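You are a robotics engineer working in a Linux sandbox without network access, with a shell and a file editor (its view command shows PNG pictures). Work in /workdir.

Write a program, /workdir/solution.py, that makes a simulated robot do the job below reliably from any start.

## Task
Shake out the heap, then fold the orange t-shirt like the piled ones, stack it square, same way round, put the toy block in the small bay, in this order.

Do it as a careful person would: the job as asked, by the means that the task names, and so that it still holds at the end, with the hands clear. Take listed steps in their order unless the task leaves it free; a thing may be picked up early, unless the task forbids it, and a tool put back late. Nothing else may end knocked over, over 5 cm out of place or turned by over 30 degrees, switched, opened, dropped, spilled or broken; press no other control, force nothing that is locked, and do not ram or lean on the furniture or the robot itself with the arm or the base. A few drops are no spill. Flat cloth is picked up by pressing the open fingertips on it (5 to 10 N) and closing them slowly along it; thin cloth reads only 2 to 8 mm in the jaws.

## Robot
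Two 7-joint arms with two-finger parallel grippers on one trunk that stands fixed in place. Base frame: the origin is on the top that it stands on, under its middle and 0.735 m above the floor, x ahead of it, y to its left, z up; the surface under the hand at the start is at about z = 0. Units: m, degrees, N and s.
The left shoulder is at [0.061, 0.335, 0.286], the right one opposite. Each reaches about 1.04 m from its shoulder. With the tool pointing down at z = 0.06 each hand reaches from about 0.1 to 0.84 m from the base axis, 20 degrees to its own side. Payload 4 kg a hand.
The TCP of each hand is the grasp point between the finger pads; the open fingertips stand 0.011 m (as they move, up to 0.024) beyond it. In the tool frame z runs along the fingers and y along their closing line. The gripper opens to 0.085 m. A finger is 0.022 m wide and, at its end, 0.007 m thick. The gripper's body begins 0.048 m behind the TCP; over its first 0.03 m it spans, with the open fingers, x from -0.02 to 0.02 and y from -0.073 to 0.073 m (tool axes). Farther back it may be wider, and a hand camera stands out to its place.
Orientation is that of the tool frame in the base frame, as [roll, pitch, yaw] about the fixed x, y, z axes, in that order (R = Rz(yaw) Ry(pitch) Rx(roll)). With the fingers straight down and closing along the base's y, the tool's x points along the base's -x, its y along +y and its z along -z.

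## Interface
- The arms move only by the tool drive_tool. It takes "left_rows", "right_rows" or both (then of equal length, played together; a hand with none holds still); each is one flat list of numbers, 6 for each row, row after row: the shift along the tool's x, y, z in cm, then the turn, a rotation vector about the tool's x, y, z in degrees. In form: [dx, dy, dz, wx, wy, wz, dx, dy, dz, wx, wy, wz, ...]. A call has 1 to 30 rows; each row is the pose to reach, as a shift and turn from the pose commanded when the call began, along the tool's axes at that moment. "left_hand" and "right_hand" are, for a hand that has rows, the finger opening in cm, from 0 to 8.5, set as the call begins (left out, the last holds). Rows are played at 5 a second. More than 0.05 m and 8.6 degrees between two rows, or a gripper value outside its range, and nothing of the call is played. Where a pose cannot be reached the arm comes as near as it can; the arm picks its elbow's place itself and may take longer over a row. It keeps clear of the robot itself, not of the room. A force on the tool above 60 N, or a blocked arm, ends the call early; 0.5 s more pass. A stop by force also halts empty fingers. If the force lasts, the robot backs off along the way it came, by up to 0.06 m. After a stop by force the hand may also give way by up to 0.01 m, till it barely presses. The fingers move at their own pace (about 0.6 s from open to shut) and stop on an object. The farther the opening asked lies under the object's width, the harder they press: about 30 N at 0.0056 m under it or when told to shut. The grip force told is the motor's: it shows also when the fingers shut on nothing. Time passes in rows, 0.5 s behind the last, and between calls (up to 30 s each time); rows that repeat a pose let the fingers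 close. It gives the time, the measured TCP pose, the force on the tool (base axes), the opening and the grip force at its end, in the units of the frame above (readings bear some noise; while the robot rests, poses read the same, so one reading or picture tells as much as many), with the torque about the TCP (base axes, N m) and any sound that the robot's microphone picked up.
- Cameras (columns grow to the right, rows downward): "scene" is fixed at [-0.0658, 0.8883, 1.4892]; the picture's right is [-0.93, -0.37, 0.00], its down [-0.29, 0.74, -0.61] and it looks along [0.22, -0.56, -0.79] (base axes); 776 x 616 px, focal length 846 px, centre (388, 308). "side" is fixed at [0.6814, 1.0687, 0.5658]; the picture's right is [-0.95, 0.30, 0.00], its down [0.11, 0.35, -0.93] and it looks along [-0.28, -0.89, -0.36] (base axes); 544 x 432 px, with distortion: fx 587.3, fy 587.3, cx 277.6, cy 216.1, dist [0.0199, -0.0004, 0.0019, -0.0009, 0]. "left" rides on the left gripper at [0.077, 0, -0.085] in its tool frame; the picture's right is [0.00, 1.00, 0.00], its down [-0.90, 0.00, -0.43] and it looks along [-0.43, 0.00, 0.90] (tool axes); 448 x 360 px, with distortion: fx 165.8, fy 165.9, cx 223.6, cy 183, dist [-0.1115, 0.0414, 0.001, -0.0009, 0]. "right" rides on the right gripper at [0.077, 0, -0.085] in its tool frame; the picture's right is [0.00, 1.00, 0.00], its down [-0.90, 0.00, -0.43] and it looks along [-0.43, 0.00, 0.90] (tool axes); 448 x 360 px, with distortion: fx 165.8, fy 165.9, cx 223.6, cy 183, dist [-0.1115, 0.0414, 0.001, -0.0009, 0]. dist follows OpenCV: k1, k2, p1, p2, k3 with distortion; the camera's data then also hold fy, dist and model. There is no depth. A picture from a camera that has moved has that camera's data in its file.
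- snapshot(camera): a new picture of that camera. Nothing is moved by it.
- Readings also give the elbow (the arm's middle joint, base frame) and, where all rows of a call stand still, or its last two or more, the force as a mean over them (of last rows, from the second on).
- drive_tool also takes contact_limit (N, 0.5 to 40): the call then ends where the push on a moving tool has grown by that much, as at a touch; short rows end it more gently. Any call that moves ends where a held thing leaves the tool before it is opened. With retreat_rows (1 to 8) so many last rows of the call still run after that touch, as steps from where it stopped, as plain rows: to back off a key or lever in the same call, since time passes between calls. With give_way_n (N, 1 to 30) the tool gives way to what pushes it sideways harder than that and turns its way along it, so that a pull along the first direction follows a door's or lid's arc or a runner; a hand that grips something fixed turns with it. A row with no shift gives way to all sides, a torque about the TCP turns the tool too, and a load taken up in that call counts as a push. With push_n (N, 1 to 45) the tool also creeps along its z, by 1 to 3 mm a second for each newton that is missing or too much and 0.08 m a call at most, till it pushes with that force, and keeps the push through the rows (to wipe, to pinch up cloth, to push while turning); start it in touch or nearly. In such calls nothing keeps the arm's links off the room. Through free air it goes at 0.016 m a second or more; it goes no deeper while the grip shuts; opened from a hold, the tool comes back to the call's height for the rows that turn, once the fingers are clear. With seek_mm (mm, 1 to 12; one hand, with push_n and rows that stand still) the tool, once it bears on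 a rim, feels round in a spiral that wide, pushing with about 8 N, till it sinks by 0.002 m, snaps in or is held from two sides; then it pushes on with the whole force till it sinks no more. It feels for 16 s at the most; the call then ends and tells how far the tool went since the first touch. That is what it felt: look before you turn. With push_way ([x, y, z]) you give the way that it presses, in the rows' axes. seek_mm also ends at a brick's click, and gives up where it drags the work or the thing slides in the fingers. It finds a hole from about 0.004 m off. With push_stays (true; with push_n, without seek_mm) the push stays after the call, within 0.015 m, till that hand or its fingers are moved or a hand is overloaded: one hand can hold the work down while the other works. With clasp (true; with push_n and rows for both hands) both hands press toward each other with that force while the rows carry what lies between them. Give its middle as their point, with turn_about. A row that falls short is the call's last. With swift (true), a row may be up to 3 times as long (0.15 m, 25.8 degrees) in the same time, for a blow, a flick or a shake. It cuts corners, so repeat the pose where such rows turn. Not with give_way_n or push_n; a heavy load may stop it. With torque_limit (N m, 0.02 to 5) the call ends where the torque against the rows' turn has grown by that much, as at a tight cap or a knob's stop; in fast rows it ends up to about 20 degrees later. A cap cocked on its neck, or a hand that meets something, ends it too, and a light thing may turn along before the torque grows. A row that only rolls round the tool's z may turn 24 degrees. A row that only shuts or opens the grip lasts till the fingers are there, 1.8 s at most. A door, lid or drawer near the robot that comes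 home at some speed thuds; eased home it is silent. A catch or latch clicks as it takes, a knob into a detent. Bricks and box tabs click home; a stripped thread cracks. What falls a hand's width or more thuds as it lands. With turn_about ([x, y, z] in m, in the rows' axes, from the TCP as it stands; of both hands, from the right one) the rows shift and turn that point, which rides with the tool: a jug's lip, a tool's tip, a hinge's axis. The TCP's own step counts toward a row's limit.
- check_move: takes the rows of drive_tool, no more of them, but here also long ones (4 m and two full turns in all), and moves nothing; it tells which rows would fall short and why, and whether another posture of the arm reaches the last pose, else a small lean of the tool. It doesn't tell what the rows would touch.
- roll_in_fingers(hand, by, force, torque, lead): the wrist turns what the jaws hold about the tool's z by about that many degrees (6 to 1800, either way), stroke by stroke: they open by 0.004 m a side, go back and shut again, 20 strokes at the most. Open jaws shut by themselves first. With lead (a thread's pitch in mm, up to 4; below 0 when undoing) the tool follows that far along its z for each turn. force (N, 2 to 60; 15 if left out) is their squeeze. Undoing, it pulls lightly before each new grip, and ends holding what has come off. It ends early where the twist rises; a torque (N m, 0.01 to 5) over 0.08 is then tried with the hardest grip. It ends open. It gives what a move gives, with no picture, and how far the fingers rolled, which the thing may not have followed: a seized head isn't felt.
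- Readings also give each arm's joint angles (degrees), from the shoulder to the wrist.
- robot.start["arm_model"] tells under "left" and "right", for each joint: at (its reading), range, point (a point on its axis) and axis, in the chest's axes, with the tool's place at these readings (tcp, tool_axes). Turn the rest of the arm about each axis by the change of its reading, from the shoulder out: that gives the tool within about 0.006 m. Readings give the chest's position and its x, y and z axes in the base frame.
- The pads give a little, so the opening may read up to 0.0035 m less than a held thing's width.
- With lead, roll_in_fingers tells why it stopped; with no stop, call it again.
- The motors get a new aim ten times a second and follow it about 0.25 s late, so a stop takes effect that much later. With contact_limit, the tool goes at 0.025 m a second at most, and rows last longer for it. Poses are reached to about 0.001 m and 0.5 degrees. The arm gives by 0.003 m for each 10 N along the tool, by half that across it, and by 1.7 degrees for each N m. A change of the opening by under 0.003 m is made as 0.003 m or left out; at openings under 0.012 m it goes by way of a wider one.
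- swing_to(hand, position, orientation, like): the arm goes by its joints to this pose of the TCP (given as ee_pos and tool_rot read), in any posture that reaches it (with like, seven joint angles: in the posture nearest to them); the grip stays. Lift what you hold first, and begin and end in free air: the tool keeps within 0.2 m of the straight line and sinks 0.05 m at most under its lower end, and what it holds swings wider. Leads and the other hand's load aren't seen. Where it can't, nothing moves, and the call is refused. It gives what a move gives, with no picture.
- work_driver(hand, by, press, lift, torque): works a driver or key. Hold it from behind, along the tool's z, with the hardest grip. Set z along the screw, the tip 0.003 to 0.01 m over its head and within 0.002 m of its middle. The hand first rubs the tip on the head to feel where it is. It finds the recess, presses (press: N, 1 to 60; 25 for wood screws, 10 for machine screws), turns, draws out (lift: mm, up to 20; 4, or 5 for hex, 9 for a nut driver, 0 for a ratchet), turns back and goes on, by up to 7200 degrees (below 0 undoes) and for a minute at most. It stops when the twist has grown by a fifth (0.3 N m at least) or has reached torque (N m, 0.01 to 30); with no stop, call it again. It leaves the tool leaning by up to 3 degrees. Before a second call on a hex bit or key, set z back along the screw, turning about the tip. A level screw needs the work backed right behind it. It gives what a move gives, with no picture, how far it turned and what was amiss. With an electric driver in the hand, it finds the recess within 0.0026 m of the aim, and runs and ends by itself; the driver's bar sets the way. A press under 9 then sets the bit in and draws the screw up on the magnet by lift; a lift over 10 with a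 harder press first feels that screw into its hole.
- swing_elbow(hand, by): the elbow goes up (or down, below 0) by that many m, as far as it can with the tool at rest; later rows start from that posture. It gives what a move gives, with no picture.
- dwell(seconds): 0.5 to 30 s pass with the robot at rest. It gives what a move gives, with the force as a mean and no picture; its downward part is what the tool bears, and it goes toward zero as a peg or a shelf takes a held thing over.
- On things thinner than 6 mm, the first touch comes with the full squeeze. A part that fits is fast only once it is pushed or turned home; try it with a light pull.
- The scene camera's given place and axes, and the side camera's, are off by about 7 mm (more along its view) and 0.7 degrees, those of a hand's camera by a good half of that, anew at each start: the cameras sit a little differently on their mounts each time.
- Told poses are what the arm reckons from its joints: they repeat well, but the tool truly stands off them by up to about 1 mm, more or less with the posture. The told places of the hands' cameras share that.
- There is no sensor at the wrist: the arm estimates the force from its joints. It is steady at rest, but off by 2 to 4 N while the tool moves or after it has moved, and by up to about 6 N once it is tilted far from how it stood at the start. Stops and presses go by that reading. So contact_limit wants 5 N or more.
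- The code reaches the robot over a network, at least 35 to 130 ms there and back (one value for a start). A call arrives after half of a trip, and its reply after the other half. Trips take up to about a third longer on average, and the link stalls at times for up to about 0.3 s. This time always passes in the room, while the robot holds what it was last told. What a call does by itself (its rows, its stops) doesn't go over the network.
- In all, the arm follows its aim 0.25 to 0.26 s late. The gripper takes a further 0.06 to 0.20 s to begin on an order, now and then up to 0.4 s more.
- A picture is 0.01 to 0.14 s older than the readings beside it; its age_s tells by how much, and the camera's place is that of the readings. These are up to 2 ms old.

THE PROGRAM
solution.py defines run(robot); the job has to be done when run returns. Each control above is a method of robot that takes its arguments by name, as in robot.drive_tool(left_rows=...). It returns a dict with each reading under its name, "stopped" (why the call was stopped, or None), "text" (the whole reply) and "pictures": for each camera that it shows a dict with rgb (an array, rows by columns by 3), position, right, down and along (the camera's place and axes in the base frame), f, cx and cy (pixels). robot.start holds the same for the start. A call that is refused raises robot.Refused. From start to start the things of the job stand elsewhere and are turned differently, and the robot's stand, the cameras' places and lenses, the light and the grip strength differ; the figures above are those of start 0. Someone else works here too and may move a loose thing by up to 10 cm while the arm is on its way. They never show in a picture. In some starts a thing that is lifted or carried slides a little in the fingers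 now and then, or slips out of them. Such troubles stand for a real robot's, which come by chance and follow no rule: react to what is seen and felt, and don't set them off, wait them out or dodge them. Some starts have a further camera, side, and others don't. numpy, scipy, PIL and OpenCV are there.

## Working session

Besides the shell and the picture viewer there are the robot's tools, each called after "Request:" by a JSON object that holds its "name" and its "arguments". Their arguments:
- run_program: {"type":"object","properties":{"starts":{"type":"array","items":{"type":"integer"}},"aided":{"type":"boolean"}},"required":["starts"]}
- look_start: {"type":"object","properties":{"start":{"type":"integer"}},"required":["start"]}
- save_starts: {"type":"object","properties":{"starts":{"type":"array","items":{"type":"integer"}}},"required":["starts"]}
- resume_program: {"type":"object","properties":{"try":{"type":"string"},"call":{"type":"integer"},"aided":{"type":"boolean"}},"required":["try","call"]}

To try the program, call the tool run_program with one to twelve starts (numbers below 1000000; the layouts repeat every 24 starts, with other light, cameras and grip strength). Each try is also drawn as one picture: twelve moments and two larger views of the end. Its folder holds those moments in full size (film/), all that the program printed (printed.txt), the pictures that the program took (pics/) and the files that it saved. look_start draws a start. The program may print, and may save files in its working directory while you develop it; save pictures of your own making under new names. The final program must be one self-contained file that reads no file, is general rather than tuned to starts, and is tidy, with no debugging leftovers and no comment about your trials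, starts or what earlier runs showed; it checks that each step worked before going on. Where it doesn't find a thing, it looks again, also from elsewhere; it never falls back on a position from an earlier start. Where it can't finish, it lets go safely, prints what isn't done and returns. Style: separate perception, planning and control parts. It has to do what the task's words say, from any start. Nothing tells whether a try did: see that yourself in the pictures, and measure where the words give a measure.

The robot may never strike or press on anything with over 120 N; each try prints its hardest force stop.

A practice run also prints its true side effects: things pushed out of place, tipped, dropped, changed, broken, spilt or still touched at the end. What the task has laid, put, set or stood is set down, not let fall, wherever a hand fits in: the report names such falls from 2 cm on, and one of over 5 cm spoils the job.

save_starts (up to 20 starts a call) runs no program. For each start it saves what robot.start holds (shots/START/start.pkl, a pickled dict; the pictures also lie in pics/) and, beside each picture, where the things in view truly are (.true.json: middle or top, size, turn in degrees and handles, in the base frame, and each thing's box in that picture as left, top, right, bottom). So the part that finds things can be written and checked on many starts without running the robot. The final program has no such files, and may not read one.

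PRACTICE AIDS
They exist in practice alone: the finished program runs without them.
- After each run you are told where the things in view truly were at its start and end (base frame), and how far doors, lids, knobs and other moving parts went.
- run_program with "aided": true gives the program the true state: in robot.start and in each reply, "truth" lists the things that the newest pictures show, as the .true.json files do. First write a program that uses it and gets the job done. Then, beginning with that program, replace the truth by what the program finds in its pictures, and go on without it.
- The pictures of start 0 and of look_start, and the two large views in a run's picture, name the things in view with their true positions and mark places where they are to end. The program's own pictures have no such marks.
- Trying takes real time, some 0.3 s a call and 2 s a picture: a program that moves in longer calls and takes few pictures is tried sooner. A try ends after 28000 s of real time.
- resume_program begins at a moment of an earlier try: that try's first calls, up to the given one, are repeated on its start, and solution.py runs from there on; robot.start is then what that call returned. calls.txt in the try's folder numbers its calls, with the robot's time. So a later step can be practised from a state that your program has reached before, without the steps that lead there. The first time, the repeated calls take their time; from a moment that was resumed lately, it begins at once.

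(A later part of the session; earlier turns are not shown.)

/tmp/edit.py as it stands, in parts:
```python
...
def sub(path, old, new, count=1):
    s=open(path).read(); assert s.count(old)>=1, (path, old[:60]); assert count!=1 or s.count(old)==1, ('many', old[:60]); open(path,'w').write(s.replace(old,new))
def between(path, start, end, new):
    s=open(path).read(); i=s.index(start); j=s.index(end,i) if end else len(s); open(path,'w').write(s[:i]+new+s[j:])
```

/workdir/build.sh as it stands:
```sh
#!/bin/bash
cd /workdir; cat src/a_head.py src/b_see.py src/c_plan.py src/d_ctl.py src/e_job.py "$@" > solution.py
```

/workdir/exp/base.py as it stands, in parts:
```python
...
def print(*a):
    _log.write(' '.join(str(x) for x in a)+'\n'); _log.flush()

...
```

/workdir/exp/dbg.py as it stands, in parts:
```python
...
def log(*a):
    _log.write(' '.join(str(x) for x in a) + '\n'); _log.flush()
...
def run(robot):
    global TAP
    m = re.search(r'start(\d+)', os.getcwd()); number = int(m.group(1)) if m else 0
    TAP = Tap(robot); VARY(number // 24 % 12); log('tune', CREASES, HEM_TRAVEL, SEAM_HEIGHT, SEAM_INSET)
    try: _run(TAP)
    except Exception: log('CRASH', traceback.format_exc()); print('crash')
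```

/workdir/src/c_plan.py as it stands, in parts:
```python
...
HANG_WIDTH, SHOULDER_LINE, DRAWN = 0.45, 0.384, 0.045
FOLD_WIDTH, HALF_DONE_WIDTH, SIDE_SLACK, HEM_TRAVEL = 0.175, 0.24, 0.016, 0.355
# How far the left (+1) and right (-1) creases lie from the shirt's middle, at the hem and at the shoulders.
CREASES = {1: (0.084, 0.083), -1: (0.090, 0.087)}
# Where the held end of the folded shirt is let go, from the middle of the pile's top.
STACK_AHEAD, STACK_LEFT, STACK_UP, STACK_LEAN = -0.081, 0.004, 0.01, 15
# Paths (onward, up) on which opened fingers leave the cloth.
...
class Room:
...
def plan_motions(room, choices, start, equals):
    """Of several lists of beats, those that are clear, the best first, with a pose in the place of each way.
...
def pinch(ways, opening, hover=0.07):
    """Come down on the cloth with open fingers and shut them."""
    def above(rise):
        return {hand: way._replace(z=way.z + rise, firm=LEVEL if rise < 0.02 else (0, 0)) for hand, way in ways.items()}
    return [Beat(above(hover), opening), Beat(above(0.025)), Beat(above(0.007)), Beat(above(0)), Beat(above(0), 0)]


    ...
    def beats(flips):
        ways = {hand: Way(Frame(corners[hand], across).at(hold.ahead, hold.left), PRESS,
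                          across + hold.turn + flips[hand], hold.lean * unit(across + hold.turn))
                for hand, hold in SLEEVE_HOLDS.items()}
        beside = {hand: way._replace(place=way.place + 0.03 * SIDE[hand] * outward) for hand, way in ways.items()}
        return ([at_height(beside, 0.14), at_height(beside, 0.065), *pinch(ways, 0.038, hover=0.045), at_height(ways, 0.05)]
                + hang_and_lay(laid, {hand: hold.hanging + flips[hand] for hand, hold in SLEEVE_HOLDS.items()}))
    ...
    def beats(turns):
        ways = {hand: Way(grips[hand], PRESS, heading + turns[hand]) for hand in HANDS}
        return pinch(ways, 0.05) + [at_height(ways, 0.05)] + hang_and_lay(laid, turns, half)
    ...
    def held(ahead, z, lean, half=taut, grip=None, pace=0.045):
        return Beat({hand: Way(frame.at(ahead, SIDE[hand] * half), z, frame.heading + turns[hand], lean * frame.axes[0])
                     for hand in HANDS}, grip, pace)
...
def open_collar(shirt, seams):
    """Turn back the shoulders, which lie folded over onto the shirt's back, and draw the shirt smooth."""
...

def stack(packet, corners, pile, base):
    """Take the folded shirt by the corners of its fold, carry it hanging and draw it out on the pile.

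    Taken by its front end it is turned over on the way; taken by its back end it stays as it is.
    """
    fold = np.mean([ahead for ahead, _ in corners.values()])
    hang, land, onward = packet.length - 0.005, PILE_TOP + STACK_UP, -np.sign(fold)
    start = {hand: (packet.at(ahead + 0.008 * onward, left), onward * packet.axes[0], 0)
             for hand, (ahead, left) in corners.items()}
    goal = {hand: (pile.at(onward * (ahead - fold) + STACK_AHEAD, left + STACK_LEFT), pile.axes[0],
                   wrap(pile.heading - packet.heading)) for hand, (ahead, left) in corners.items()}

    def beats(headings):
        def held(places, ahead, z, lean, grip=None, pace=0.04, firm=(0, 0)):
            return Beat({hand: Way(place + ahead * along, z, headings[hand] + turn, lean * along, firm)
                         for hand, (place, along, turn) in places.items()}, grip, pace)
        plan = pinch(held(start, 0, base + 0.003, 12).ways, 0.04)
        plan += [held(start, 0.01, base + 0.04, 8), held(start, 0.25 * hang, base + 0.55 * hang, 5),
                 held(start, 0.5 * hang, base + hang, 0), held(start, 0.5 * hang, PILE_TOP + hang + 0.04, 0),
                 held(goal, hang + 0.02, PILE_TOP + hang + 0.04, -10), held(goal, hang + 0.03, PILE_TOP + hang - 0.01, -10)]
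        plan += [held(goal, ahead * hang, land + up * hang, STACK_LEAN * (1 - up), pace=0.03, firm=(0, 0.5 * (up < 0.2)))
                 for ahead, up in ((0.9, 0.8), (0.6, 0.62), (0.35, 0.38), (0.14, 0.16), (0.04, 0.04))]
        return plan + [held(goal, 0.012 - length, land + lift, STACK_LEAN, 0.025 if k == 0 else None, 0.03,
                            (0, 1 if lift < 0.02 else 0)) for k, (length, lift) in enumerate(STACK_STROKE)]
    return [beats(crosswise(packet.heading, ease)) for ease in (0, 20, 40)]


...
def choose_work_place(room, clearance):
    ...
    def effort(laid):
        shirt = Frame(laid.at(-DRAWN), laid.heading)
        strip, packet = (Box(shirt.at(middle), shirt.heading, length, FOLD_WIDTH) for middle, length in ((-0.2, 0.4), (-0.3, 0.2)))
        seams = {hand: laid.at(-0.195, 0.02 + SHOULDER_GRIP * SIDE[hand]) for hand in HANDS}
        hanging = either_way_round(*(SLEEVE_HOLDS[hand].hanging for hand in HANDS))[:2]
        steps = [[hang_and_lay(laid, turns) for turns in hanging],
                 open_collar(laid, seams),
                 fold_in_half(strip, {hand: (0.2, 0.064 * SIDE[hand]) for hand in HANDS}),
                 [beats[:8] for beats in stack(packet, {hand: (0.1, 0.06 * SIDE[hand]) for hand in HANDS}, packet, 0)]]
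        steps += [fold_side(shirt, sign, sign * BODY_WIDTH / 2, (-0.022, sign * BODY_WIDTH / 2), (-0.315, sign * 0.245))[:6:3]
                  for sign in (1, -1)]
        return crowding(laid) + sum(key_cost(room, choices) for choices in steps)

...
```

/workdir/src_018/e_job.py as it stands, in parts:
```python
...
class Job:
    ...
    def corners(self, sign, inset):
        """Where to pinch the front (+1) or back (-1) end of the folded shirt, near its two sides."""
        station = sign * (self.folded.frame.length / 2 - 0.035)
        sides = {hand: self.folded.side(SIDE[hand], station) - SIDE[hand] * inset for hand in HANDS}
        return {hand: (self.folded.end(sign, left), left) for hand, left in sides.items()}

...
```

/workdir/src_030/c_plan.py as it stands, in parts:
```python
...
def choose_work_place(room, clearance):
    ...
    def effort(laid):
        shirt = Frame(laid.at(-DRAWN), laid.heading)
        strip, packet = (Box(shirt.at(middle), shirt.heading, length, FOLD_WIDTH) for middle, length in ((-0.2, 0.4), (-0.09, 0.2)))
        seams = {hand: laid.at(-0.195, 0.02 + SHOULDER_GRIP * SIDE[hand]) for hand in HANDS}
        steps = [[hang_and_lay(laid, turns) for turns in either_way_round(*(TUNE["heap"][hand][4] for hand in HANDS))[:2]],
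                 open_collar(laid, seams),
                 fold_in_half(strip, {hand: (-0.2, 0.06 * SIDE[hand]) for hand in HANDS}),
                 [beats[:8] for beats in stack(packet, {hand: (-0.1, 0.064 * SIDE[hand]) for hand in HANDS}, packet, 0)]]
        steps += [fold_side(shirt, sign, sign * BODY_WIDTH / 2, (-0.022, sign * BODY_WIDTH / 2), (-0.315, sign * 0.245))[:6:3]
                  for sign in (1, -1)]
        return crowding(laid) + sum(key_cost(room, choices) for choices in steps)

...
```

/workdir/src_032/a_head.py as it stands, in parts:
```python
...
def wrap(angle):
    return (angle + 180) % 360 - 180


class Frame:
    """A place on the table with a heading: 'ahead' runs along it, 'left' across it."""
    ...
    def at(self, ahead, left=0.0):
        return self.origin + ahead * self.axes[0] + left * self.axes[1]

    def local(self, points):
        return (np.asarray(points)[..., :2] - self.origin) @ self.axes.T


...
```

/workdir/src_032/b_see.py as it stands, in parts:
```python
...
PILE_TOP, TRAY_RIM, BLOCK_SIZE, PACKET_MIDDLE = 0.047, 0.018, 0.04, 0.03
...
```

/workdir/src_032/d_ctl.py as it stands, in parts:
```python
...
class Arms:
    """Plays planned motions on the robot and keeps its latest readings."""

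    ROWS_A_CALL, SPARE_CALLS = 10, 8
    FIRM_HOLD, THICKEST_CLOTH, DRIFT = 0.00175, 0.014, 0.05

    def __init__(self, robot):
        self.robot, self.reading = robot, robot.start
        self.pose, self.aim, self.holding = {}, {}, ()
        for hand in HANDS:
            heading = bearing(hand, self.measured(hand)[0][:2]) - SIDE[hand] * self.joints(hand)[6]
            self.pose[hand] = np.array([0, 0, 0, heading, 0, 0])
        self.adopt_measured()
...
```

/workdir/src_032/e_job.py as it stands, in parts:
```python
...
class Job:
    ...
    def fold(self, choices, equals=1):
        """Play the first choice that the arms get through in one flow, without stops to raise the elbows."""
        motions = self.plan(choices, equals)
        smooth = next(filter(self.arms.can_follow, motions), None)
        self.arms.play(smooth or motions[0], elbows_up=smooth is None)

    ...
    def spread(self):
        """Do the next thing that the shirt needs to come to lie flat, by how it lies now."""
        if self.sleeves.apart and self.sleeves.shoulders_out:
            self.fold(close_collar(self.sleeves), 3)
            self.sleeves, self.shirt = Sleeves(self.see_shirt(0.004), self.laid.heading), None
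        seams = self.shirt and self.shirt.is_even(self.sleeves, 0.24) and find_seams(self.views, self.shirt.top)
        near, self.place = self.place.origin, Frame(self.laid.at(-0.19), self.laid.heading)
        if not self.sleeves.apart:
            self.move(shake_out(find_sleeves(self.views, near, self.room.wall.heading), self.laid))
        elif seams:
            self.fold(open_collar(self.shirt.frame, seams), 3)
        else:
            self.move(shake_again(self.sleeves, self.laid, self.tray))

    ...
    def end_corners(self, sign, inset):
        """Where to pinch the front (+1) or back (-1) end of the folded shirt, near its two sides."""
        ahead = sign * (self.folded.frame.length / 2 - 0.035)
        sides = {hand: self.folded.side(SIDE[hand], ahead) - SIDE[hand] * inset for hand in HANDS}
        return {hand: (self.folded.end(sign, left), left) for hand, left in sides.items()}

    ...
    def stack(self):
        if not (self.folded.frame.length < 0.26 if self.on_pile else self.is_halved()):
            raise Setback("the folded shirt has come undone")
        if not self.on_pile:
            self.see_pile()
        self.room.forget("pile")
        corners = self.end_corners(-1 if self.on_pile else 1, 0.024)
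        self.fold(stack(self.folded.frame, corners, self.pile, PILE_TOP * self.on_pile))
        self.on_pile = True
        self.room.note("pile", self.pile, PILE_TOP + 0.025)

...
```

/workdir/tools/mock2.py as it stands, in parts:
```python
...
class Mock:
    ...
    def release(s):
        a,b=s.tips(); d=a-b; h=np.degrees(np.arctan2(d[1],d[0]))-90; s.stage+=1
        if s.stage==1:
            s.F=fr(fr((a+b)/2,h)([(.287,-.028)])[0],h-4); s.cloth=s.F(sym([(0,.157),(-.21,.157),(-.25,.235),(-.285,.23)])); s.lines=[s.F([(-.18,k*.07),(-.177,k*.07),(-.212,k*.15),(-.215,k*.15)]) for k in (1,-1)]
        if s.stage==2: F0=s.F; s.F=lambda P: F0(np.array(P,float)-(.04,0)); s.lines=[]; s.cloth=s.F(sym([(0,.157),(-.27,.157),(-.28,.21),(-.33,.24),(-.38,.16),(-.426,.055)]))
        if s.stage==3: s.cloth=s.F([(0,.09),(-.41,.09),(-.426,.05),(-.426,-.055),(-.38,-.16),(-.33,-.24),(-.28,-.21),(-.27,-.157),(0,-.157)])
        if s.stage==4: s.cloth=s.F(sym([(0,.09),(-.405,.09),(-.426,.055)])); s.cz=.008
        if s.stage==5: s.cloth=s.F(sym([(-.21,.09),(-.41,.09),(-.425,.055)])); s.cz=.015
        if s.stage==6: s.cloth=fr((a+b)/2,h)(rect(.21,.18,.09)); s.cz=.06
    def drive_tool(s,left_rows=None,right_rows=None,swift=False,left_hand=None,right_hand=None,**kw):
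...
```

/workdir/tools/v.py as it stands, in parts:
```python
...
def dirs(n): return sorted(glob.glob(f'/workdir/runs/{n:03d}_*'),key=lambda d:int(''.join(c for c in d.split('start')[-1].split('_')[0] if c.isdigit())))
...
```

View /workdir/out/a.png

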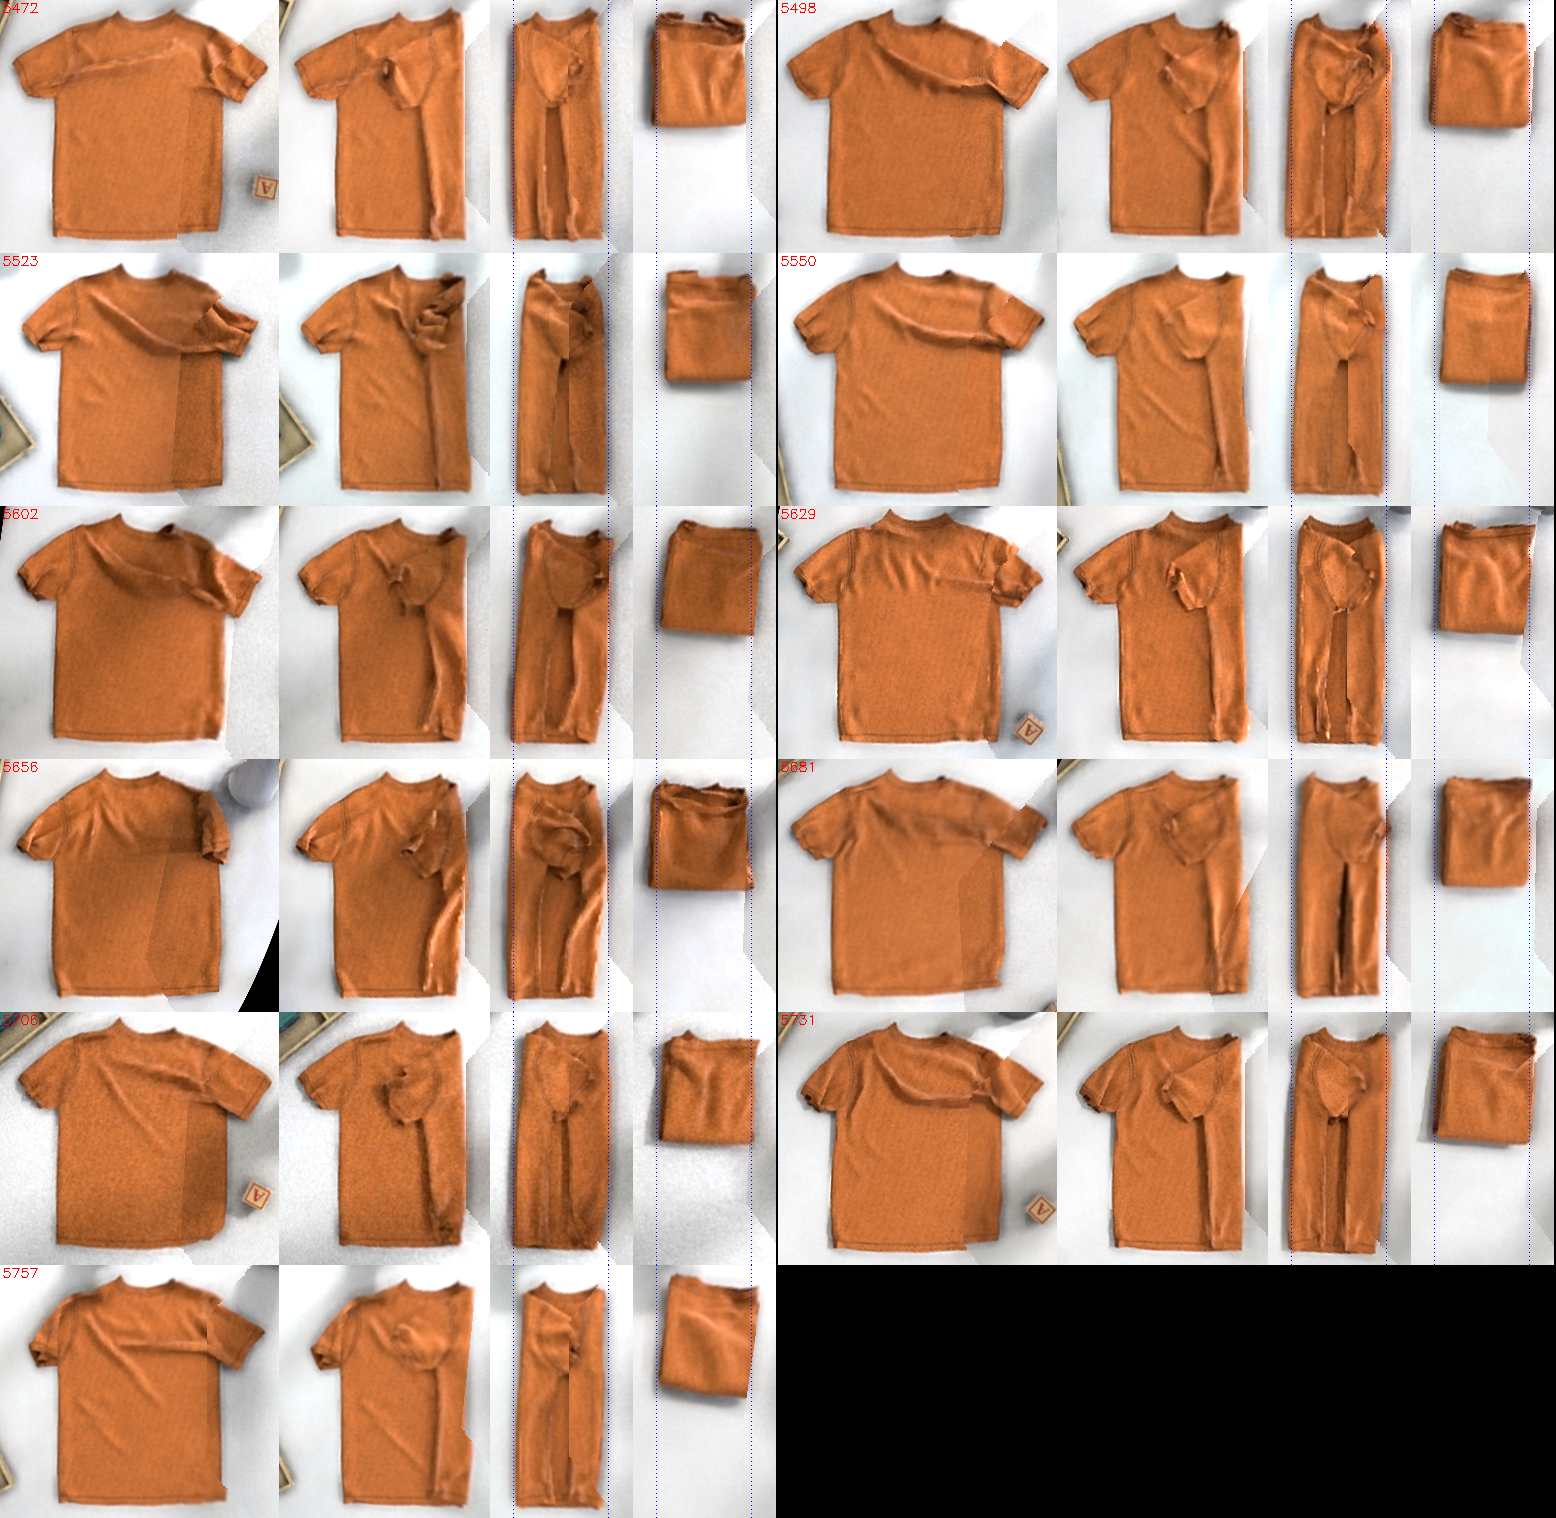

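```bash
cd /workdir && cat > tools/hemlat.py <<'EOF'
"""python -m tools.hemlat RUN: sideways places of hem corners, cuffs and neck: strip, halved and stacked (aided only)"""
from tools.s import *
import re,ast
S=mod(); R=[]
for run in sys.argv[1:]:
  for d in dirs(int(run)):
    n=d.split('start')[-1]; t=None; out={}
    for l in open(d+'/log.txt'):
        m=re.match(r'  truth (\[.*?\]) (\[\[.*?\]\]) (\[.*?\]) (\S+) (\S+) (.*)',l)
        if m: t=[np.array(ast.literal_eval(x)) for x in m.groups()]
        m=re.match(r'= (is_halved|is_stacked) (\w+) \[(.*?)\] (\S+) (\S+) x (\S+) all \[(.*?)\]',l)
        if m and t is not None:
            B=S.Frame(np.array(m[3].split(),float),float(m[4])); W=float(m[6]); allW=float(m[7].split()[1]); c=B.local(t[1]); nk=B.local(t[2])
            out[m[1]+(m[2] if m[1]=='is_halved' else '')]=1000*np.r_[W,allW,c[:,1],nk[1]]
    if len(out)==3:
        row=np.concatenate([out[k] for k in ('is_halvedFalse','is_halvedTrue','is_stacked')]); R.append(row); print(n,' | '.join(' '.join('%4.0f'%x for x in row[k:k+7]) for k in (0,7,14)))
row=np.mean(R,0); print('mean',' | '.join(' '.join('%4.0f'%x for x in row[k:k+7]) for k in (0,7,14)))
row=np.std(R,0); print('sd  ',' | '.join(' '.join('%4.0f'%x for x in row[k:k+7]) for k in (0,7,14)))
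EOF
python -m tools.hemlat 31 32 33; python -m tools.hem 33
```

```text
4898  157  162   23  -29   73  -40   -5 |  163  169   26  -27   71  -41   -9 |  160  174   28  -55   78  -43   -5
4923  167  180   28  -37   55   14    4 |  168  172   31  -41   49   11    5 |  178  198   48  -87   46    5    1
4950  169  175   27  -27   74  -42    3 |  164  168   24  -27   70  -42   -1 |  167  179   21  -50   70  -51   11
4975  154  169   28  -52   81   30    1 |  159  165   34  -24   78   31    9 |  162  179   40  -58   81   33    7
5002  155  169   28  -31   61  -53   -4 |  166  175   21  -28   67  -54    0 |  164  181   45  -41   78  -51    2
5032  151  163    4  -36   58  -63   -2 |  161  165   11  -31   74  -61    3 |  173  186   49  -58   67  -66    2
5057  166  179   35  -21   69  -71   -0 |  166  171   34  -19   66  -73   -7 |  164  174   18  -36   61  -59    6
5082  160  166   31  -11   80  -30   -6 |  162  166   37  -14   75  -36  -10 |  163  174   34  -36   81  -39   -9
5107  164  177   39  -21   66  -59    4 |  176  183   42  -34   58  -67   -7 |  181  200   69  -89   58  -68   -6
5133  150  162   16  -28   83  -64  -11 |  156  168   25  -19   88  -61    1 |  169  191   37  -60   93  -58   -4
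5159  141  168   38  -16   87  -45  -32 |  148  166   42  -15   93  -38  -27 |  158  174   41  -33   89  -35  -28
5160  157  169   33  -27   72  -60    9 |  165  173   38  -24   67  -69   -0 |  164  173   30  -61   62  -68    8
5185  165  176   13  -22   43  -49   -7 |  174  181   21  -12   51  -44    5 |  193  210   48  -78   23  -38    1
5212  178  184   13  -31   32  -45    8 |  181  185   22  -14   35  -42   13 |  197  210   51  -67   18  -36   11
5237  182  189   20   -6   54  -46   -4 |  180  192   30   -4   58  -41    5 |  199  215   57  -60   19  -30   -1
5264  175  180   18  -17   48  -46   -5 |  178  182   25   -8   49  -49   -5 |  183  195   46  -15   38  -47   -3
5289  174  178   22   -8   49  -62    3 |  172  178   15  -10   51  -62    5 |  189  204   22  -30   39  -55   11
5315  186  196   13  -14   43  -44    1 |  191  199   32   -8   43  -41    9 |  205  215   51  -56   23  -26    3
5340  160  173   13  -16   49  -51  -10 |  173  178   14  -25   52  -49   -5 |  187  193   35  -45   47  -52   -8
5366  168  175   18  -22   49  -42   -5 |  173  178   26  -22   49  -42   -6 |  199  210   29  -65   34  -38   -9
5391  152  154   22  -14   65  -56    3 |  170  183   35  -12   62  -60   -3 |  186  195   36  -28   42  -57    2
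5420  169  184   12  -29   36  -44   -5 |  177  183   21  -28   46  -36    7 |  191  211   50  -69   22  -32    7
5446  180  187   20  -20   47  -32   -6 |  183  191   34  -13   47  -34   -5 |  192  200   35  -47   30  -35  -11
5471  161  174   30  -24   51    2    9 |  178  184   21  -14   49    1   12 |  195  206   32  -57   21  -15   -2
5472  167  172   22  -32   52  -63    8 |  164  170   27  -29   52  -63    9 |  172  187   45  -59   47  -57   11
5498  171  185   18  -29   48  -60   -8 |  179  185   32  -15   51  -56   -7 |  178  204   61  -56   35  -51   -1
5523  160  170   17  -29   53   25  -15 |  160  165   15  -39   60   27   -9 |  167  183   25  -64   59   25  -12
5550  162  171   27  -17   59  -60   -5 |  160  165   27  -25   64  -60    0 |  180  196   29  -82   50  -58    3
5602  164  175    4  -24   51  -54   -6 |  169  174    6  -25   54  -53   -1 |  181  188   34  -47   49  -54    5
5629  165  169   15  -38   66  -42   -3 |  165  170   20  -27   68  -43    1 |  173  183   26  -66   62  -46   -3
5656  166  182   20  -27   57   -4  -10 |  182  197   25  -21   50   -8   -9 |  193  199  102  -54   45  -21  -12
5681  151  157   14  -18   77  -72  -16 |  153  165   15  -10   83  -68  -12 |  165  176   41  -39   81  -57  -10
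5706  172  176   43  -24   51  -57    7 |  169  175   22  -22   51  -59    8 |  185  195   26  -65   26  -59    8
5731  175  178   25  -27   42  -56    5 |  176  181   25  -17   41  -57    6 |  192  206   47  -54   29  -43    5
5757  164  170   12  -24   34  -65   -1 |  165  172    4  -39   36  -63    2 |  191  208   36 -114   43  -44   14
mean  165  174   22  -24   57  -43   -3 |  169  176   25  -21   59  -43   -1 |  180  193   41  -57   50  -41   -0
sd     10    9    9    9   14   25    8 |    9    9    9    9   14   25    8 |   13   13   16   19   22   23    9
5472  407  423  414  400   88   93   -1 |  201  211  -12   -3  104  112   18 |  211  223  212  207  140  123  211
5498  392  415  394  393   66   83   -4 |  200  209   -1  -10   91  114   25 |  206  222  196  211  157  123  202
5523  387  411  387  386   75   85  -11 |  193  201   -8  -12   99  111   15 |  205  224  193  200  114  106  202
5550  396  413  396  396   72   81   -7 |  201  207   -6   -7   98  105   18 |  204  217  198  203  148  129  200
5602  387  411  373  393   72   91   -3 |  195  205    8   -8   99  116   24 |  209  229  203  196  141  122  206
5629  406  421  404  394   83   99   -5 |  196  201   -1   -3   91  104    4 |  217  227  180  195  148  140  214
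5656  403  422  397  404  106  122   -7 |  193  203    5  -11  104  125   -2 |  223  231  192  204  124  118  222
5681  395  409  395  399   74   71  -10 |  194  199   -5   -8   89   95   11 |  218  234  198  213  142  144  215
5706  406  421  383  398   79   95   -7 |  194  208   -0   -3   79   97   -5 |  222  232  195  198  173  141  220
5731  399  415  398  394   98  101   -3 |  201  209   -3    0  121  124   20 |  205  220  202  201  161  132  199
5757  400  411  396  399  105   83   -2 |  200  208    4   -5  118  102   18 |  217  228  194  194  146  149  214
mean  398  416  394  396   84   91   -5 |  197  206   -2   -6   99  110   13 |  212  226  197  202  145  130  210
sd      7    5   10    5   13   13    3 |    3    4    6    4   12   10   10 |    7    5    7    6   16   12    8
```

```bash
cd /workdir && awk '/^half strain/,/= stack /' runs/033_start5757/log.txt | cut -c1-330 | grep -v "^      off"
```

```text
half strain 0 choices 4 clear 4
   #112 check_move 20 {} t None real 1 None
      check every row is in reach
     l 83:-8,-5 83:-5,-3 83:-3,-2 82:0,0 82:0,0 82:0,0 82:0,0 82:0,0* 82:-5,1 82:-2,0 82:0,0 82:1,0 82:2,0 82:4,-1 82:-3,0 82:1,10 82:1,10 82:1,10 82:1,10 82:1,10
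     r -96:0,-1 -96:0,-1 -96:1,9 -97:1,10 -97:1,10 -97:1,10 -97:1,10 -97:1,10* -97:-4,11 -97:-1,10 -97:1,10 -97:2,10 -97:4,10 -97:-5,11 -97:-12,12 -97:-19,13 -97:-19,13 -97:-19,13 -97:-19,13 -97:-19,13
     elbows_up False 
   #113 drive_tool 6 {'left_hand': 4.0, 'right_hand': 4.0} t 226.5 real 2 None
      l [0.4828, 0.0939, 0.1581] [0.1, -0.8, -0.6] w 0.0403 0.1 [  33   33   10   90   -9   59 -103]
      r [0.4632, -0.0566, 0.1588] [-1.1, 1.2, -0.8] w 0.0397 0.0 [  42   29   19   99  -22   50 -109]
   #114 drive_tool 5 {'left_hand': 4.0, 'right_hand': 4.0} t 228.1 real 5 None
      l [0.5313, 0.0714, 0.0262] [-1.4, 0.2, 7.9] w 0.0408 1.3 [  34   49   10   87  -10   45 -103]
      r [0.5155, -0.05, 0.0273] [-0.3, 0.4, 6.6] w 0.04 0.6 [  34   47   13   95  -30   37 -100]
   #115 drive_tool 1 {'left_hand': 0, 'right_hand': 0} t 233.7 real 46 None
      l [0.532, 0.0707, 0.0278] [-2.4, 0.6, 10.3] w 0.004 34.8 [  34   49   10   87  -10   45 -103]
      r [0.5159, -0.049, 0.0287] [-1.5, 1.7, 10.5] w 0.0064 12.0 [  35   46   13   95  -30   37 -100]
   #116 drive_tool 8 {} t 236.7 real 19 None
      l [0.3549, 0.095, 0.1741] [0.4, -0.3, 0.4] w 0.004 34.3 [  48   18   12  112   -4   49 -116]
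      r [0.3382, -0.0271, 0.1758] [-0.1, 1.0, 0.7] w 0.0061 11.2 [  58   18   19  114  -18   42 -125]
   #117 drive_tool 8 {} t 238.8 real 15 None
      l [0.1797, 0.1137, 0.0421] [-0.4, -0.1, -0.1] w 0.004 34.8 [  76   30   12  136   -1   23 -146]
      r [0.17, -0.0056, 0.0423] [-0.3, 1.7, 2.6] w 0.0061 11.5 [  49   35   -3  128  -50   27 -102]
   #118 drive_tool 5 {'left_hand': 2.0, 'right_hand': 2.0} t 241.5 real 17 None
      l [0.1436, 0.118, 0.0919] [0.5, 0.0, -1.1] w 0.02 0.2 [  85   20   14  135   -1   34 -153]
      r [0.1346, -0.0009, 0.0915] [-1.1, 0.6, 0.7] w 0.02 0.1 [  57   26    0  130  -45   33 -113]
= fold_in_half None cpu 0.3
s4 strain 0 choices 4 clear 4
     l 82:1,5 82:-10,2 82:-10,-2 82:-11,-7
     r -97:-14,11 -97:-9,10 -97:-14,10 -97:-9,9
     elbows_up True 
   #119 drive_tool 8 {'left_hand': 2.0, 'right_hand': 2.0} t 243.9 real 2 None
      l [0.3348, 0.1582, 0.3557] [-0.1, -0.6, -1.8] w 0.02 0.0 [  42    6   23   92  -12   90 -101]
      r [0.3035, -0.0768, 0.3561] [-1.8, 0.0, -0.3] w 0.02 0.1 [  51    6   18   93  -14   84 -128]
  truth [0.231, 0.049, 0.015] [[0.129, 0.083, 0.002], [0.109, 0.043, 0.009], [0.247, 0.085, 0.018], [0.207, -0.006, 0.006]] [0.142, 0.077, 0.002] 0.25 0.043 [[0.162, 0.156, 0.006], [0.103, -0.009, 0.018], [0.3, -0.049, 0.018], [0.342, 0.11, 0.022]]
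   #120 snap s4_left
   #121 snap s4_right
= is_halved True [0.221 0.055] -14.4 0.200 x 0.165 all [0.208 0.172] widths [0.163 0.166 0.167 0.164 0.163 0.163] cpu 0.1
= is_stacked False cpu 0.0
= is_halved True [0.221 0.055] -14.4 0.200 x 0.165 all [0.208 0.172] widths [0.163 0.166 0.167 0.164 0.163 0.163] cpu 0.1
stack strain 0 choices 2 clear 2
     l 82:-11,-7 82:-11,-7 82:-11,-7
     r -95:-16,7 -92:-13,4 -90:-10,0
     elbows_up True 
   #122 drive_tool 6 {'right_hand': 2.0} t 247.0 real 2 None
      l [0.3349, 0.1578, 0.3553] [-0.4, -1.0, -1.9] w 0.02 0.1 [  42    7   23   92  -12   90 -101]
      r [0.3753, -0.3074, 0.3244] [0.0, 0.3, 0.2] w 0.02 0.1 [ 30   9  32  95  -4  87 -88]
   #123 snap stack_right
stack strain 0 choices 3 clear 3
   #124 check_move 30 {} t None real 1 None
      check every row is in reach
     ? 24:l.az 0.009 | 25:l.az 0.010 | 26:l.az 0.010 | 27:l.az 0.010 | 28:l.az 0.011
     l 81:-11,-5 79:-11,-3 78:-11,-1 76:-11,1 75:-12,3 75:-12,3 75:-12,3 75:-12,3 75:-12,3* 75:-8,2 75:-5,1 75:-2,1 75:-10,2 75:-10,2 81:-2,-1 88:-3,-1 94:-5,-2 100:-6,-3 107:-5,-13 113:-1,-22 113:-1,-22 113:2,-21 113:-5,-24 113:2,-32 113:14,-27 113:12,-17 113:13,-16 113:13,-16 113:16,-26 113:-2,-33
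     r -93:-10,1 -95:-11,1 -98:-11,2 -101:-11,2 -104:-9,13 -104:-9,13 -104:-9,13 -104:-9,13 -104:-9,13* -104:-5,12 -104:-2,11 -104:0,10 -104:-7,12 -104:-7,12 -98:-10,11 -91:-13,9 -85:-5,8 -79:-8,7 -72:-8,-3 -66:-9,-4 -66:0,0 -66:3,1 -66:5,2 -66:9,4 -66:12,5 -66:9,15 -66:10,15 -66:10,15 -66:10,15 -66:10,15
     elbows_up False 
   #125 drive_tool 7 {'left_hand': 4.0, 'right_hand': 4.0} t 250.2 real 2 None
      l [0.3306, 0.1094, 0.1754] [-0.5, -0.6, -1.0] w 0.04 0.0 [  47   22   18  108  -14   62 -100]
      r [0.3224, -0.1098, 0.1656] [0.0, 1.7, 0.8] w 0.04 0.0 [  48   21   21  112  -17   58 -118]
   #126 drive_tool 6 {'left_hand': 4.0, 'right_hand': 4.0} t 252.1 real 6 None
      l [0.3283, 0.0879, 0.0277] [0.0, -0.1, 1.1] w 0.04 0.6 [ 47  40  14 112 -21  42 -94]
      r [0.2985, -0.0288, 0.029] [-1.5, 0.0, 1.8] w 0.0403 0.2 [  44   37    7  122  -46   28 -101]
   #127 drive_tool 1 {'left_hand': 0, 'right_hand': 0} t 253.7 real 14 None
      l [0.328, 0.0878, 0.0315] [-1.8, -0.2, 7.7] w 0.0072 34.6 [ 48  40  14 112 -20  42 -94]
      r [0.2991, -0.0281, 0.0327] [-0.5, 1.0, 7.3] w 0.0072 34.2 [  44   37    7  122  -45   28 -101]
   #128 drive_tool 9 {} t 256.8 real 24 None
      l [0.2322, 0.1121, 0.2764] [0.3, -0.6, -1.3] w 0.0064 34.4 [  65    4   21  109   -6   76 -118]
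      r [0.2032, -0.0037, 0.2788] [-0.1, 1.0, 0.3] w 0.0067 34.8 [  78    4   24  110  -16   62 -150]
   #129 drive_tool 9 {} t 259.2 real 19 None
      l [0.3373, -0.0581, 0.3056] [0.1, 1.1, -0.5] w 0.0064 35.1 [  65   25   22   76  -13   82 -135]
      r [0.3431, -0.1724, 0.307] [-0.1, 1.4, -0.8] w 0.0067 34.6 [ 52   6  38 102 -14  79 -99]
   #130 drive_tool 8 {} t 261.5 real 19 None
      l [0.4433, -0.2247, 0.3078] [-1.8, 0.4, -0.7] w 0.0064 34.9 [  56   47   20   38  -29   88 -153]
      r [0.4826, -0.3361, 0.3055] [-1.6, 2.1, 1.0] w 0.0064 35.2 [ 30  26  44  81 -12  88 -57]
   #131 drive_tool 8 {} t 263.9 real 21 None
      l [0.3976, -0.2952, 0.2155] [-0.4, -1.8, -0.2] w 0.0064 34.6 [  62   48   18   57  -33   63 -154]
      r [0.4392, -0.4114, 0.2133] [-0.6, 2.0, 0.5] w 0.0064 33.9 [ 19  17  43 110 -18  56 -35]
   #132 drive_tool 8 {} t 266.1 real 23 None
      l [0.2739, -0.3489, 0.0912] [-1.2, -0.2, 1.6] w 0.0064 34.5 [  92   57   37   68  -33   45 -168]
      r [0.3199, -0.4678, 0.0904] [-0.8, 0.8, 1.2] w 0.0064 35.3 [-29  24  22 132 -43  39  21]
   #133 drive_tool 7 {'left_hand': 2.5, 'right_hand': 2.5} t 268.3 real 16 None
      l [0.2559, -0.3525, 0.1335] [-1.8, 0.2, 0.2] w 0.0253 0.0 [  79   46   20   82  -56   33 -139]
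      r [0.2955, -0.4786, 0.1326] [-1.1, 1.0, 0.1] w 0.0253 0.0 [-30  17  26 131 -34  47  16]
= stack None pile true [ 0.375 -0.385] 22.0 pile err [-0.004  0.002] 1.4 bay err [0.004 0.003] cpu 0.5
```

```bash
cd /workdir && cp -r src src_033 && cat > /tmp/e2.py <<'EOF'
exec(open('/tmp/edit.py').read())
P='src/c_plan.py'
between(P,'def stack(packet','    def beats(headings):\n        def held(places','''def stack(packet, corners, pile, base):
    """Take the folded shirt by its shoulders, carry it hanging and draw it out on the pile, chest up.

    Taken by its back end it is turned over on the way; taken by its front end it stays as it is.
    """
    end = np.mean([ahead for ahead, _ in corners.values()])
    hang, land, onward = packet.length - 0.005, PILE_TOP + STACK_UP, -np.sign(end)
    start = {hand: (packet.at(end + STACK_INSET * onward, left), onward * packet.axes[0], 0)
             for hand, (_, left) in corners.items()}
    goal = {hand: (pile.at(STACK_AHEAD, left + STACK_LEFT), -pile.axes[0], wrap(pile.heading - packet.heading))
            for hand, (_, left) in corners.items()}

''')
sub(P,'plan = pinch(held(start, 0, base + 0.003, 12).ways, 0.04)','plan = pinch(held(start, 0, base + STACK_Z, 12).ways, STACK_OPEN)')
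sub(P,'STACK_LEAN = -0.081, 0.004, 0.01, 15','STACK_LEAN = 0.081, 0.002, 0.01, 15\nSTACK_INSET, STACK_Z, STACK_OPEN = 0.012, 0.001, 0.05')
sub(P,'stack(packet, {hand: (0.1, 0.06','stack(packet, {hand: (-0.1, 0.06')
sub(P,'CREASES = {1: (0.084, 0.083), -1: (0.090, 0.087)}','CREASES = {1: (0.086, 0.086), -1: (0.091, 0.09)}')
sub(P,'HEM_TRAVEL = 0.175, 0.24,','HEM_TRAVEL = 0.175, 0.2425,')
J='src/e_job.py'
sub(J,'corners = self.end_corners(-1 if self.on_pile else 1, 0.024)','corners = self.end_corners(1 if self.on_pile else -1, 0.02)')
sub(J,'''        elif seams:
            self.fold(open_collar(self.shirt.frame, seams), 3)
''','''        elif seams and plan_motions(self.room, open_collar(self.shirt.frame, seams), self.arms.pose, 3):
            self.fold(open_collar(self.shirt.frame, seams), 3)
''')
sub('src/d_ctl.py','0.00175, 0.014, 0.05','0.00175, 0.02, 0.05')
EOF
python /tmp/e2.py; cat > exp/vary34.py <<'EOF'

def VARY(k):
    global STACK_INSET, STACK_Z, STACK_OPEN, HEM_TRAVEL
    STACK_INSET, STACK_Z, STACK_OPEN, HEM_TRAVEL = [(0.012, 0.001, 0.05, 0.355), (0.010, 0.003, 0.042, 0.355), (0.017, 0.001, 0.056, 0.335)][k % 3]
EOF
sed -i "s/log('tune', CREASES, HEM_TRAVEL, SEAM_HEIGHT, SEAM_INSET)/log('tune', {k: v for k, v in globals().items() if k.startswith(('STACK_', 'CREASES', 'HEM_', 'SEAM_'))})/" exp/dbg.py
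sed -i 's/if s.stage==6: s.cloth=fr((a+b)\/2,h)(rect(.21,.18,.09))/if s.stage==6: s.cloth=fr((a+b)\/2,h)(rect(.21,.18,-.09))/' tools/mock2.py
./build.sh exp/dbg.py exp/vary34.py; nproc; for k in 0 6 12 18; do python -m tools.mock2 $(seq $k $((k+5))) > /tmp/m$k.txt 2>&1 & done; wait; cat /tmp/m{0,6,12,18}.txt | grep -v "^The shirt"; for k in $(seq 0 23); do echo -n "$k "; grep -A1 "^stack strain" /tmp/mock_start$k/log.txt | grep "?" | cut -c1-200; echo; done | grep "?"
```

```text
2
0 ['laid [0.576 0.201] 42.0 pile true [ 0.415 -0.418] 8.0 '] side:13 side:12 stack:2 [] t=169 58s
1 ['laid [0.65 0.08] 0.0 pile true [ 0.399 -0.337] 14.0 '] side:10 [] t=167 55s
2 ['laid [0.536 0.146] 42.0 pile true [ 0.372 -0.479] 9.0 '] side:16 side:12 [] t=180 58s
3 ['laid [0.672 0.055] -24.0 pile true [ 0.39  -0.246] 23.0 '] side:13 s6:2 [] t=168 53s
4 ['laid [0.632 0.285] 24.0 pile true [ 0.417 -0.256] 15.0 '] side:13 side:15 s6:2 [] t=162 62s
5 ['laid [0.59  0.243] 36.0 pile true [ 0.421 -0.347] -20.0 '] side:12 side:13 [] t=169 57s
6 ['laid [0.561 0.161] 48.0 pile true [ 0.427 -0.45 ] -1.0 '] side:17 side:12 stack:2 s6:2 [] t=158 57s
7 ['laid [0.542 0.18 ] 30.0 pile true [ 0.563 -0.292] 50.0 '] heap:1 side:9 side:9 half:2 s5:2 [] t=190 60s
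8 ['laid [0.576 0.221] 42.0 pile true [ 0.357 -0.4  ] 10.0 '] side:15 side:14 stack:2 block:1 [] t=170 57s
9 ['laid [0.67 0.06] 0.0 pile true [ 0.414 -0.36 ] 0.0 '] side:15 stack:1 [] t=157 55s
Stopped at stacking it: it does not look right. Not done: stacking it; putting the block in the small bay
10 ['laid [0.685 0.259] 12.0 pile true [ 0.38  -0.205] 3.0 '] side:11 side:16 stack:2 [] t=170 60s
11 ['laid [0.67 0.08] 0.0 pile true [ 0.381 -0.353] -4.0 '] side:14 stack:1 block:1 [] t=157 56s
12 ['laid [0.61  0.203] 36.0 pile true [ 0.384 -0.362] -13.0 '] side:15 side:14 block:1 [] t=172 58s
13 ['laid [0.622 0.085] 30.0 pile true [ 0.401 -0.48 ] -17.0 '] side:14 s6:2 [] t=170 55s
14 ['laid [0.521 0.276] 48.0 pile true [ 0.375 -0.329] -12.0 '] side:11 side:10 stack:2 [] t=171 56s
15 ['laid [ 0.702 -0.085] -30.0 pile true [ 0.413 -0.359] -1.0 '] heap:1 side:14 [] t=168 56s
16 ['laid [0.629 0.262] 6.0 pile true [ 0.384 -0.187] 19.0 '] side:10 stack:1 s6:2 [] t=154 60s
Stopped at stacking it: it does not look right. Not done: stacking it; putting the block in the small bay
17 ['laid [0.556 0.041] 42.0 pile true [ 0.345 -0.562] -2.0 '] side:16 [] t=187 56s
18 ['laid [ 0.682 -0.065] -30.0 pile true [ 0.446 -0.336] -11.0 '] side:12 [] t=174 60s
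19 ['laid [0.523 0.19 ] 54.0 pile true [ 0.36  -0.419] 6.0 '] side:16 side:12 stack:2 block:1 [] t=173 56s
20 ['laid [0.561 0.141] 48.0 pile true [ 0.437 -0.561] 4.0 '] side:13 [] t=164 55s
21 ['laid [0.689 0.038] -6.0 pile true [ 0.375 -0.385] 22.0 '] side:16 stack:2 [] t=154 55s
22 ['laid [0.541 0.156] 48.0 pile true [ 0.412 -0.45 ] 11.0 '] side:12 stack:2 [] t=175 60s
23 ['laid [0.602 0.405] 30.0 pile true [ 0.342 -0.122] -7.0 '] side:9 side:15 stack:2 [] t=165 57s
```

```bash
cd /workdir && grep -h "= is_stacked" /tmp/mock_start10/log.txt /tmp/mock_start17/log.txt /tmp/mock_start11/log.txt | cut -c1-220; grep -h -A4 "^stack strain 0 choices 3" /tmp/mock_start{10,17,3}/log.txt | cut -c1-420 | head -30
```

```text
= is_stacked False cpu 0.0
= is_stacked False [ 0.351 -0.212] 2.8 0.212 x 0.183 all [0.214 0.185] widths [0.183 0.184 0.183 0.183 0.184 0.183] off [-0.023 -0.002] 0.0 cpu 0.3
= is_stacked False [ 0.351 -0.212] 2.8 0.212 x 0.183 all [0.214 0.185] widths [0.183 0.184 0.183 0.183 0.184 0.183] off [-0.023 -0.002] 0.0 cpu 0.3
= is_stacked False [ 0.351 -0.212] 2.8 0.212 x 0.183 all [0.214 0.185] widths [0.183 0.184 0.183 0.183 0.184 0.183] off [-0.023 -0.002] 0.0 cpu 0.3
= is_stacked False cpu 0.0
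= is_stacked False [ 0.318 -0.561] -1.9 0.210 x 0.180 all [0.213 0.183] widths [0.182 0.18  0.182 0.18  0.182 0.18 ] off [-0.023  0.002] 0.0 cpu 0.3
= is_stacked False [ 0.318 -0.561] -1.9 0.210 x 0.180 all [0.213 0.183] widths [0.182 0.18  0.182 0.18  0.182 0.18 ] off [-0.023  0.002] 0.0 cpu 0.3
= is_stacked False [ 0.318 -0.561] -1.9 0.210 x 0.180 all [0.213 0.183] widths [0.182 0.18  0.182 0.18  0.182 0.18 ] off [-0.023  0.002] 0.0 cpu 0.3
= is_stacked False cpu 0.0
= is_stacked True [ 0.355 -0.359] -3.8 0.212 x 0.182 all [0.215 0.184] widths [0.183 0.183 0.181 0.183 0.183 0.183] off [-0.021 -0.003] 0.1 cpu 0.3
stack strain 0 choices 3 clear 2
   #94 check_move 28 {} t None real 0 None
      check every row is in reach
     l 92:-7,2 82:-4,4 72:-4,-4 62:-15,-6 62:-16,-28 62:-12,-42 62:-12,-42 62:-12,-42* 62:-15,-20 62:-13,-12 62:-11,-4 62:-14,-4 62:-14,-4 60:-12,-4 58:-10,-3 56:0,-8 54:2,-8 52:4,-7 52:4,-7 52:-9,-8 52:-12,-8 52:-15,-8 52:-19,-9 52:-20,-9 52:-21,-9 52:-21,-9 52:-21,-9 52:-21,-9
     r -87:3,1 -83:6,1 -80:9,2 -77:12,3 -77:12,3 -77:12,3 -77:12,3 -77:12,3* -77:8,2 -77:5,1 -77:2,1 -77:0,0 -77:0,0 -79:2,0 -81:4,0 -83:-4,-1 -85:-12,-1 -87:-20,-1 -87:-20,-1 -87:-13,-1 -87:-6,0 -87:-9,0 -87:-13,-1 -87:-14,-1 -87:-15,-1 -87:-15,-1 -87:-15,-1 -87:-15,-1
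--
stack strain 0 choices 3 clear 3
   #109 check_move 29 {} t None real 0 None
      check every row is in reach
     l 11:-1,0 23:-3,0 34:-4,0 46:-6,0 57:-7,0 69:-9,0 81:-10,-1 92:-12,-1 92:-12,-1 92:-12,-1 92:-12,-1 92:-12,-1* 92:-8,0 92:-5,0 92:-2,0 92:0,0 92:0,0 92:5,0 92:0,0 92:0,0 92:-3,0 92:-6,0 92:-9,0 92:-13,-1 92:-14,-1 92:-15,-1 92:-15,-1 92:-15,-1 92:-15,-1
     r -87:-1,0 -87:-3,0 -87:-4,0 -87:-6,0 -87:-7,0 -87:-9,0 -87:-10,-1 -87:-12,9 -87:-12,9 -87:-12,9 -87:-12,9 -87:-12,9* -87:-8,10 -87:-5,10 -87:-3,10 -87:-10,10 -87:-10,10 -87:-15,9 -87:-20,9 -87:-20,9 -87:-13,9 -87:-6,10 -87:-10,10 -87:-13,9 -87:-15,9 -87:-15,9 -87:-15,9 -87:-15,9 -87:-15,9
--
stack strain 0 choices 3 clear 3
   #122 check_move 29 {} t None real 0 None
      check every row is in reach
     l 11:-1,0 23:-3,0 34:-4,0 46:-6,0 57:-7,0 69:-9,0 81:-10,-1 92:-12,-1 92:-12,-1 92:-12,-1 92:-12,-1 92:-12,-1* 92:-8,0 92:-5,0 92:-2,0 92:0,0 92:0,0 92:5,0 92:0,0 92:0,0 92:-3,0 92:-6,0 92:-9,0 92:-13,-1 92:-14,-1 92:-15,-1 92:-15,-1 92:-15,-1 92:-15,-1
     r -87:-1,0 -87:-3,0 -87:-4,0 -87:-6,0 -87:-7,0 -87:-9,0 -87:-10,-1 -87:-12,9 -87:-12,9 -87:-12,9 -87:-12,9 -87:-12,9* -87:-8,10 -87:-5,10 -87:-3,10 -87:-10,10 -87:-10,10 -87:-15,9 -87:-20,9 -87:-20,9 -87:-13,9 -87:-6,10 -87:-10,10 -87:-13,9 -87:-15,9 -87:-15,9 -87:-15,9 -87:-15,9 -87:-15,9
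--
stack strain 0 choices 3 clear 3
   #90 check_move 28 {} t None real 0 None
      check every row is in reach
     ? 5:l.straight 0.008 | 6:l.straight 0.008 | 7*:l.straight 0.008
     l 122:-19,-23 112:-13,-13 101:-5,-12 91:0,-12 91:0,-12 91:10,-22 91:10,-22 91:10,-22* 91:-3,-15 91:-6,-7 91:2,-8 91:0,-10 91:0,-10 83:1,-10 74:1,-10 65:-2,-18 56:5,-22 48:5,-36 48:5,-36 48:6,-35 48:3,-35 48:-7,-42 48:-17,-49 48:2,-41 48:1,-41 48:1,-41 48:1,-41 48:-5,-49
--
stack strain 0 choices 3 clear 3
   #105 check_move 30 {} t None real 0 None
      check every row is in reach
     l 9:-1,0 16:-2,0 23:-3,0 30:-4,0 37:-5,0 45:-6,0 52:-7,0 59:-8,0 66:0,-4 73:-3,-12 80:6,-23 88:7,-40 88:7,-40 88:-14,-50 88:-14,-50 88:-14,-50* 88:1,-40 88:4,-40 88:6,-40 88:9,-40 88:9,-40 88:4,-40 88:-1,-40 88:-1,-40 88:-4,-40 88:-7,-40 88:-1,-40 88:-4,-40 88:-6,-50 88:-7,-50 88:-7,-50 88:-7,-50 88:-7,-50
     r -91:-10,0 -91:-10,0 -91:-10,0 -91:-11,0 -91:-11,0 -91:-11,0 -91:-11,0 -91:-11,0 -91:-11,0 -91:-12,0 -91:-12,0 -91:-12,-10 -91:-12,-10 -91:-12,-10 -91:-12,-10 -91:-12,-10* -91:-8,-10 -91:-5,-10 -91:-3,-10 -91:0,0 -91:0,0 -91:5,0 -91:0,0 -91:0,0 -91:-3,0 -91:-6,0 -91:-10,-10 -91:-13,-10 -91:-15,-10 -91:-15,-9 -91:-15,-9 -91:-15,-9 -91:-15,-9
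--
```

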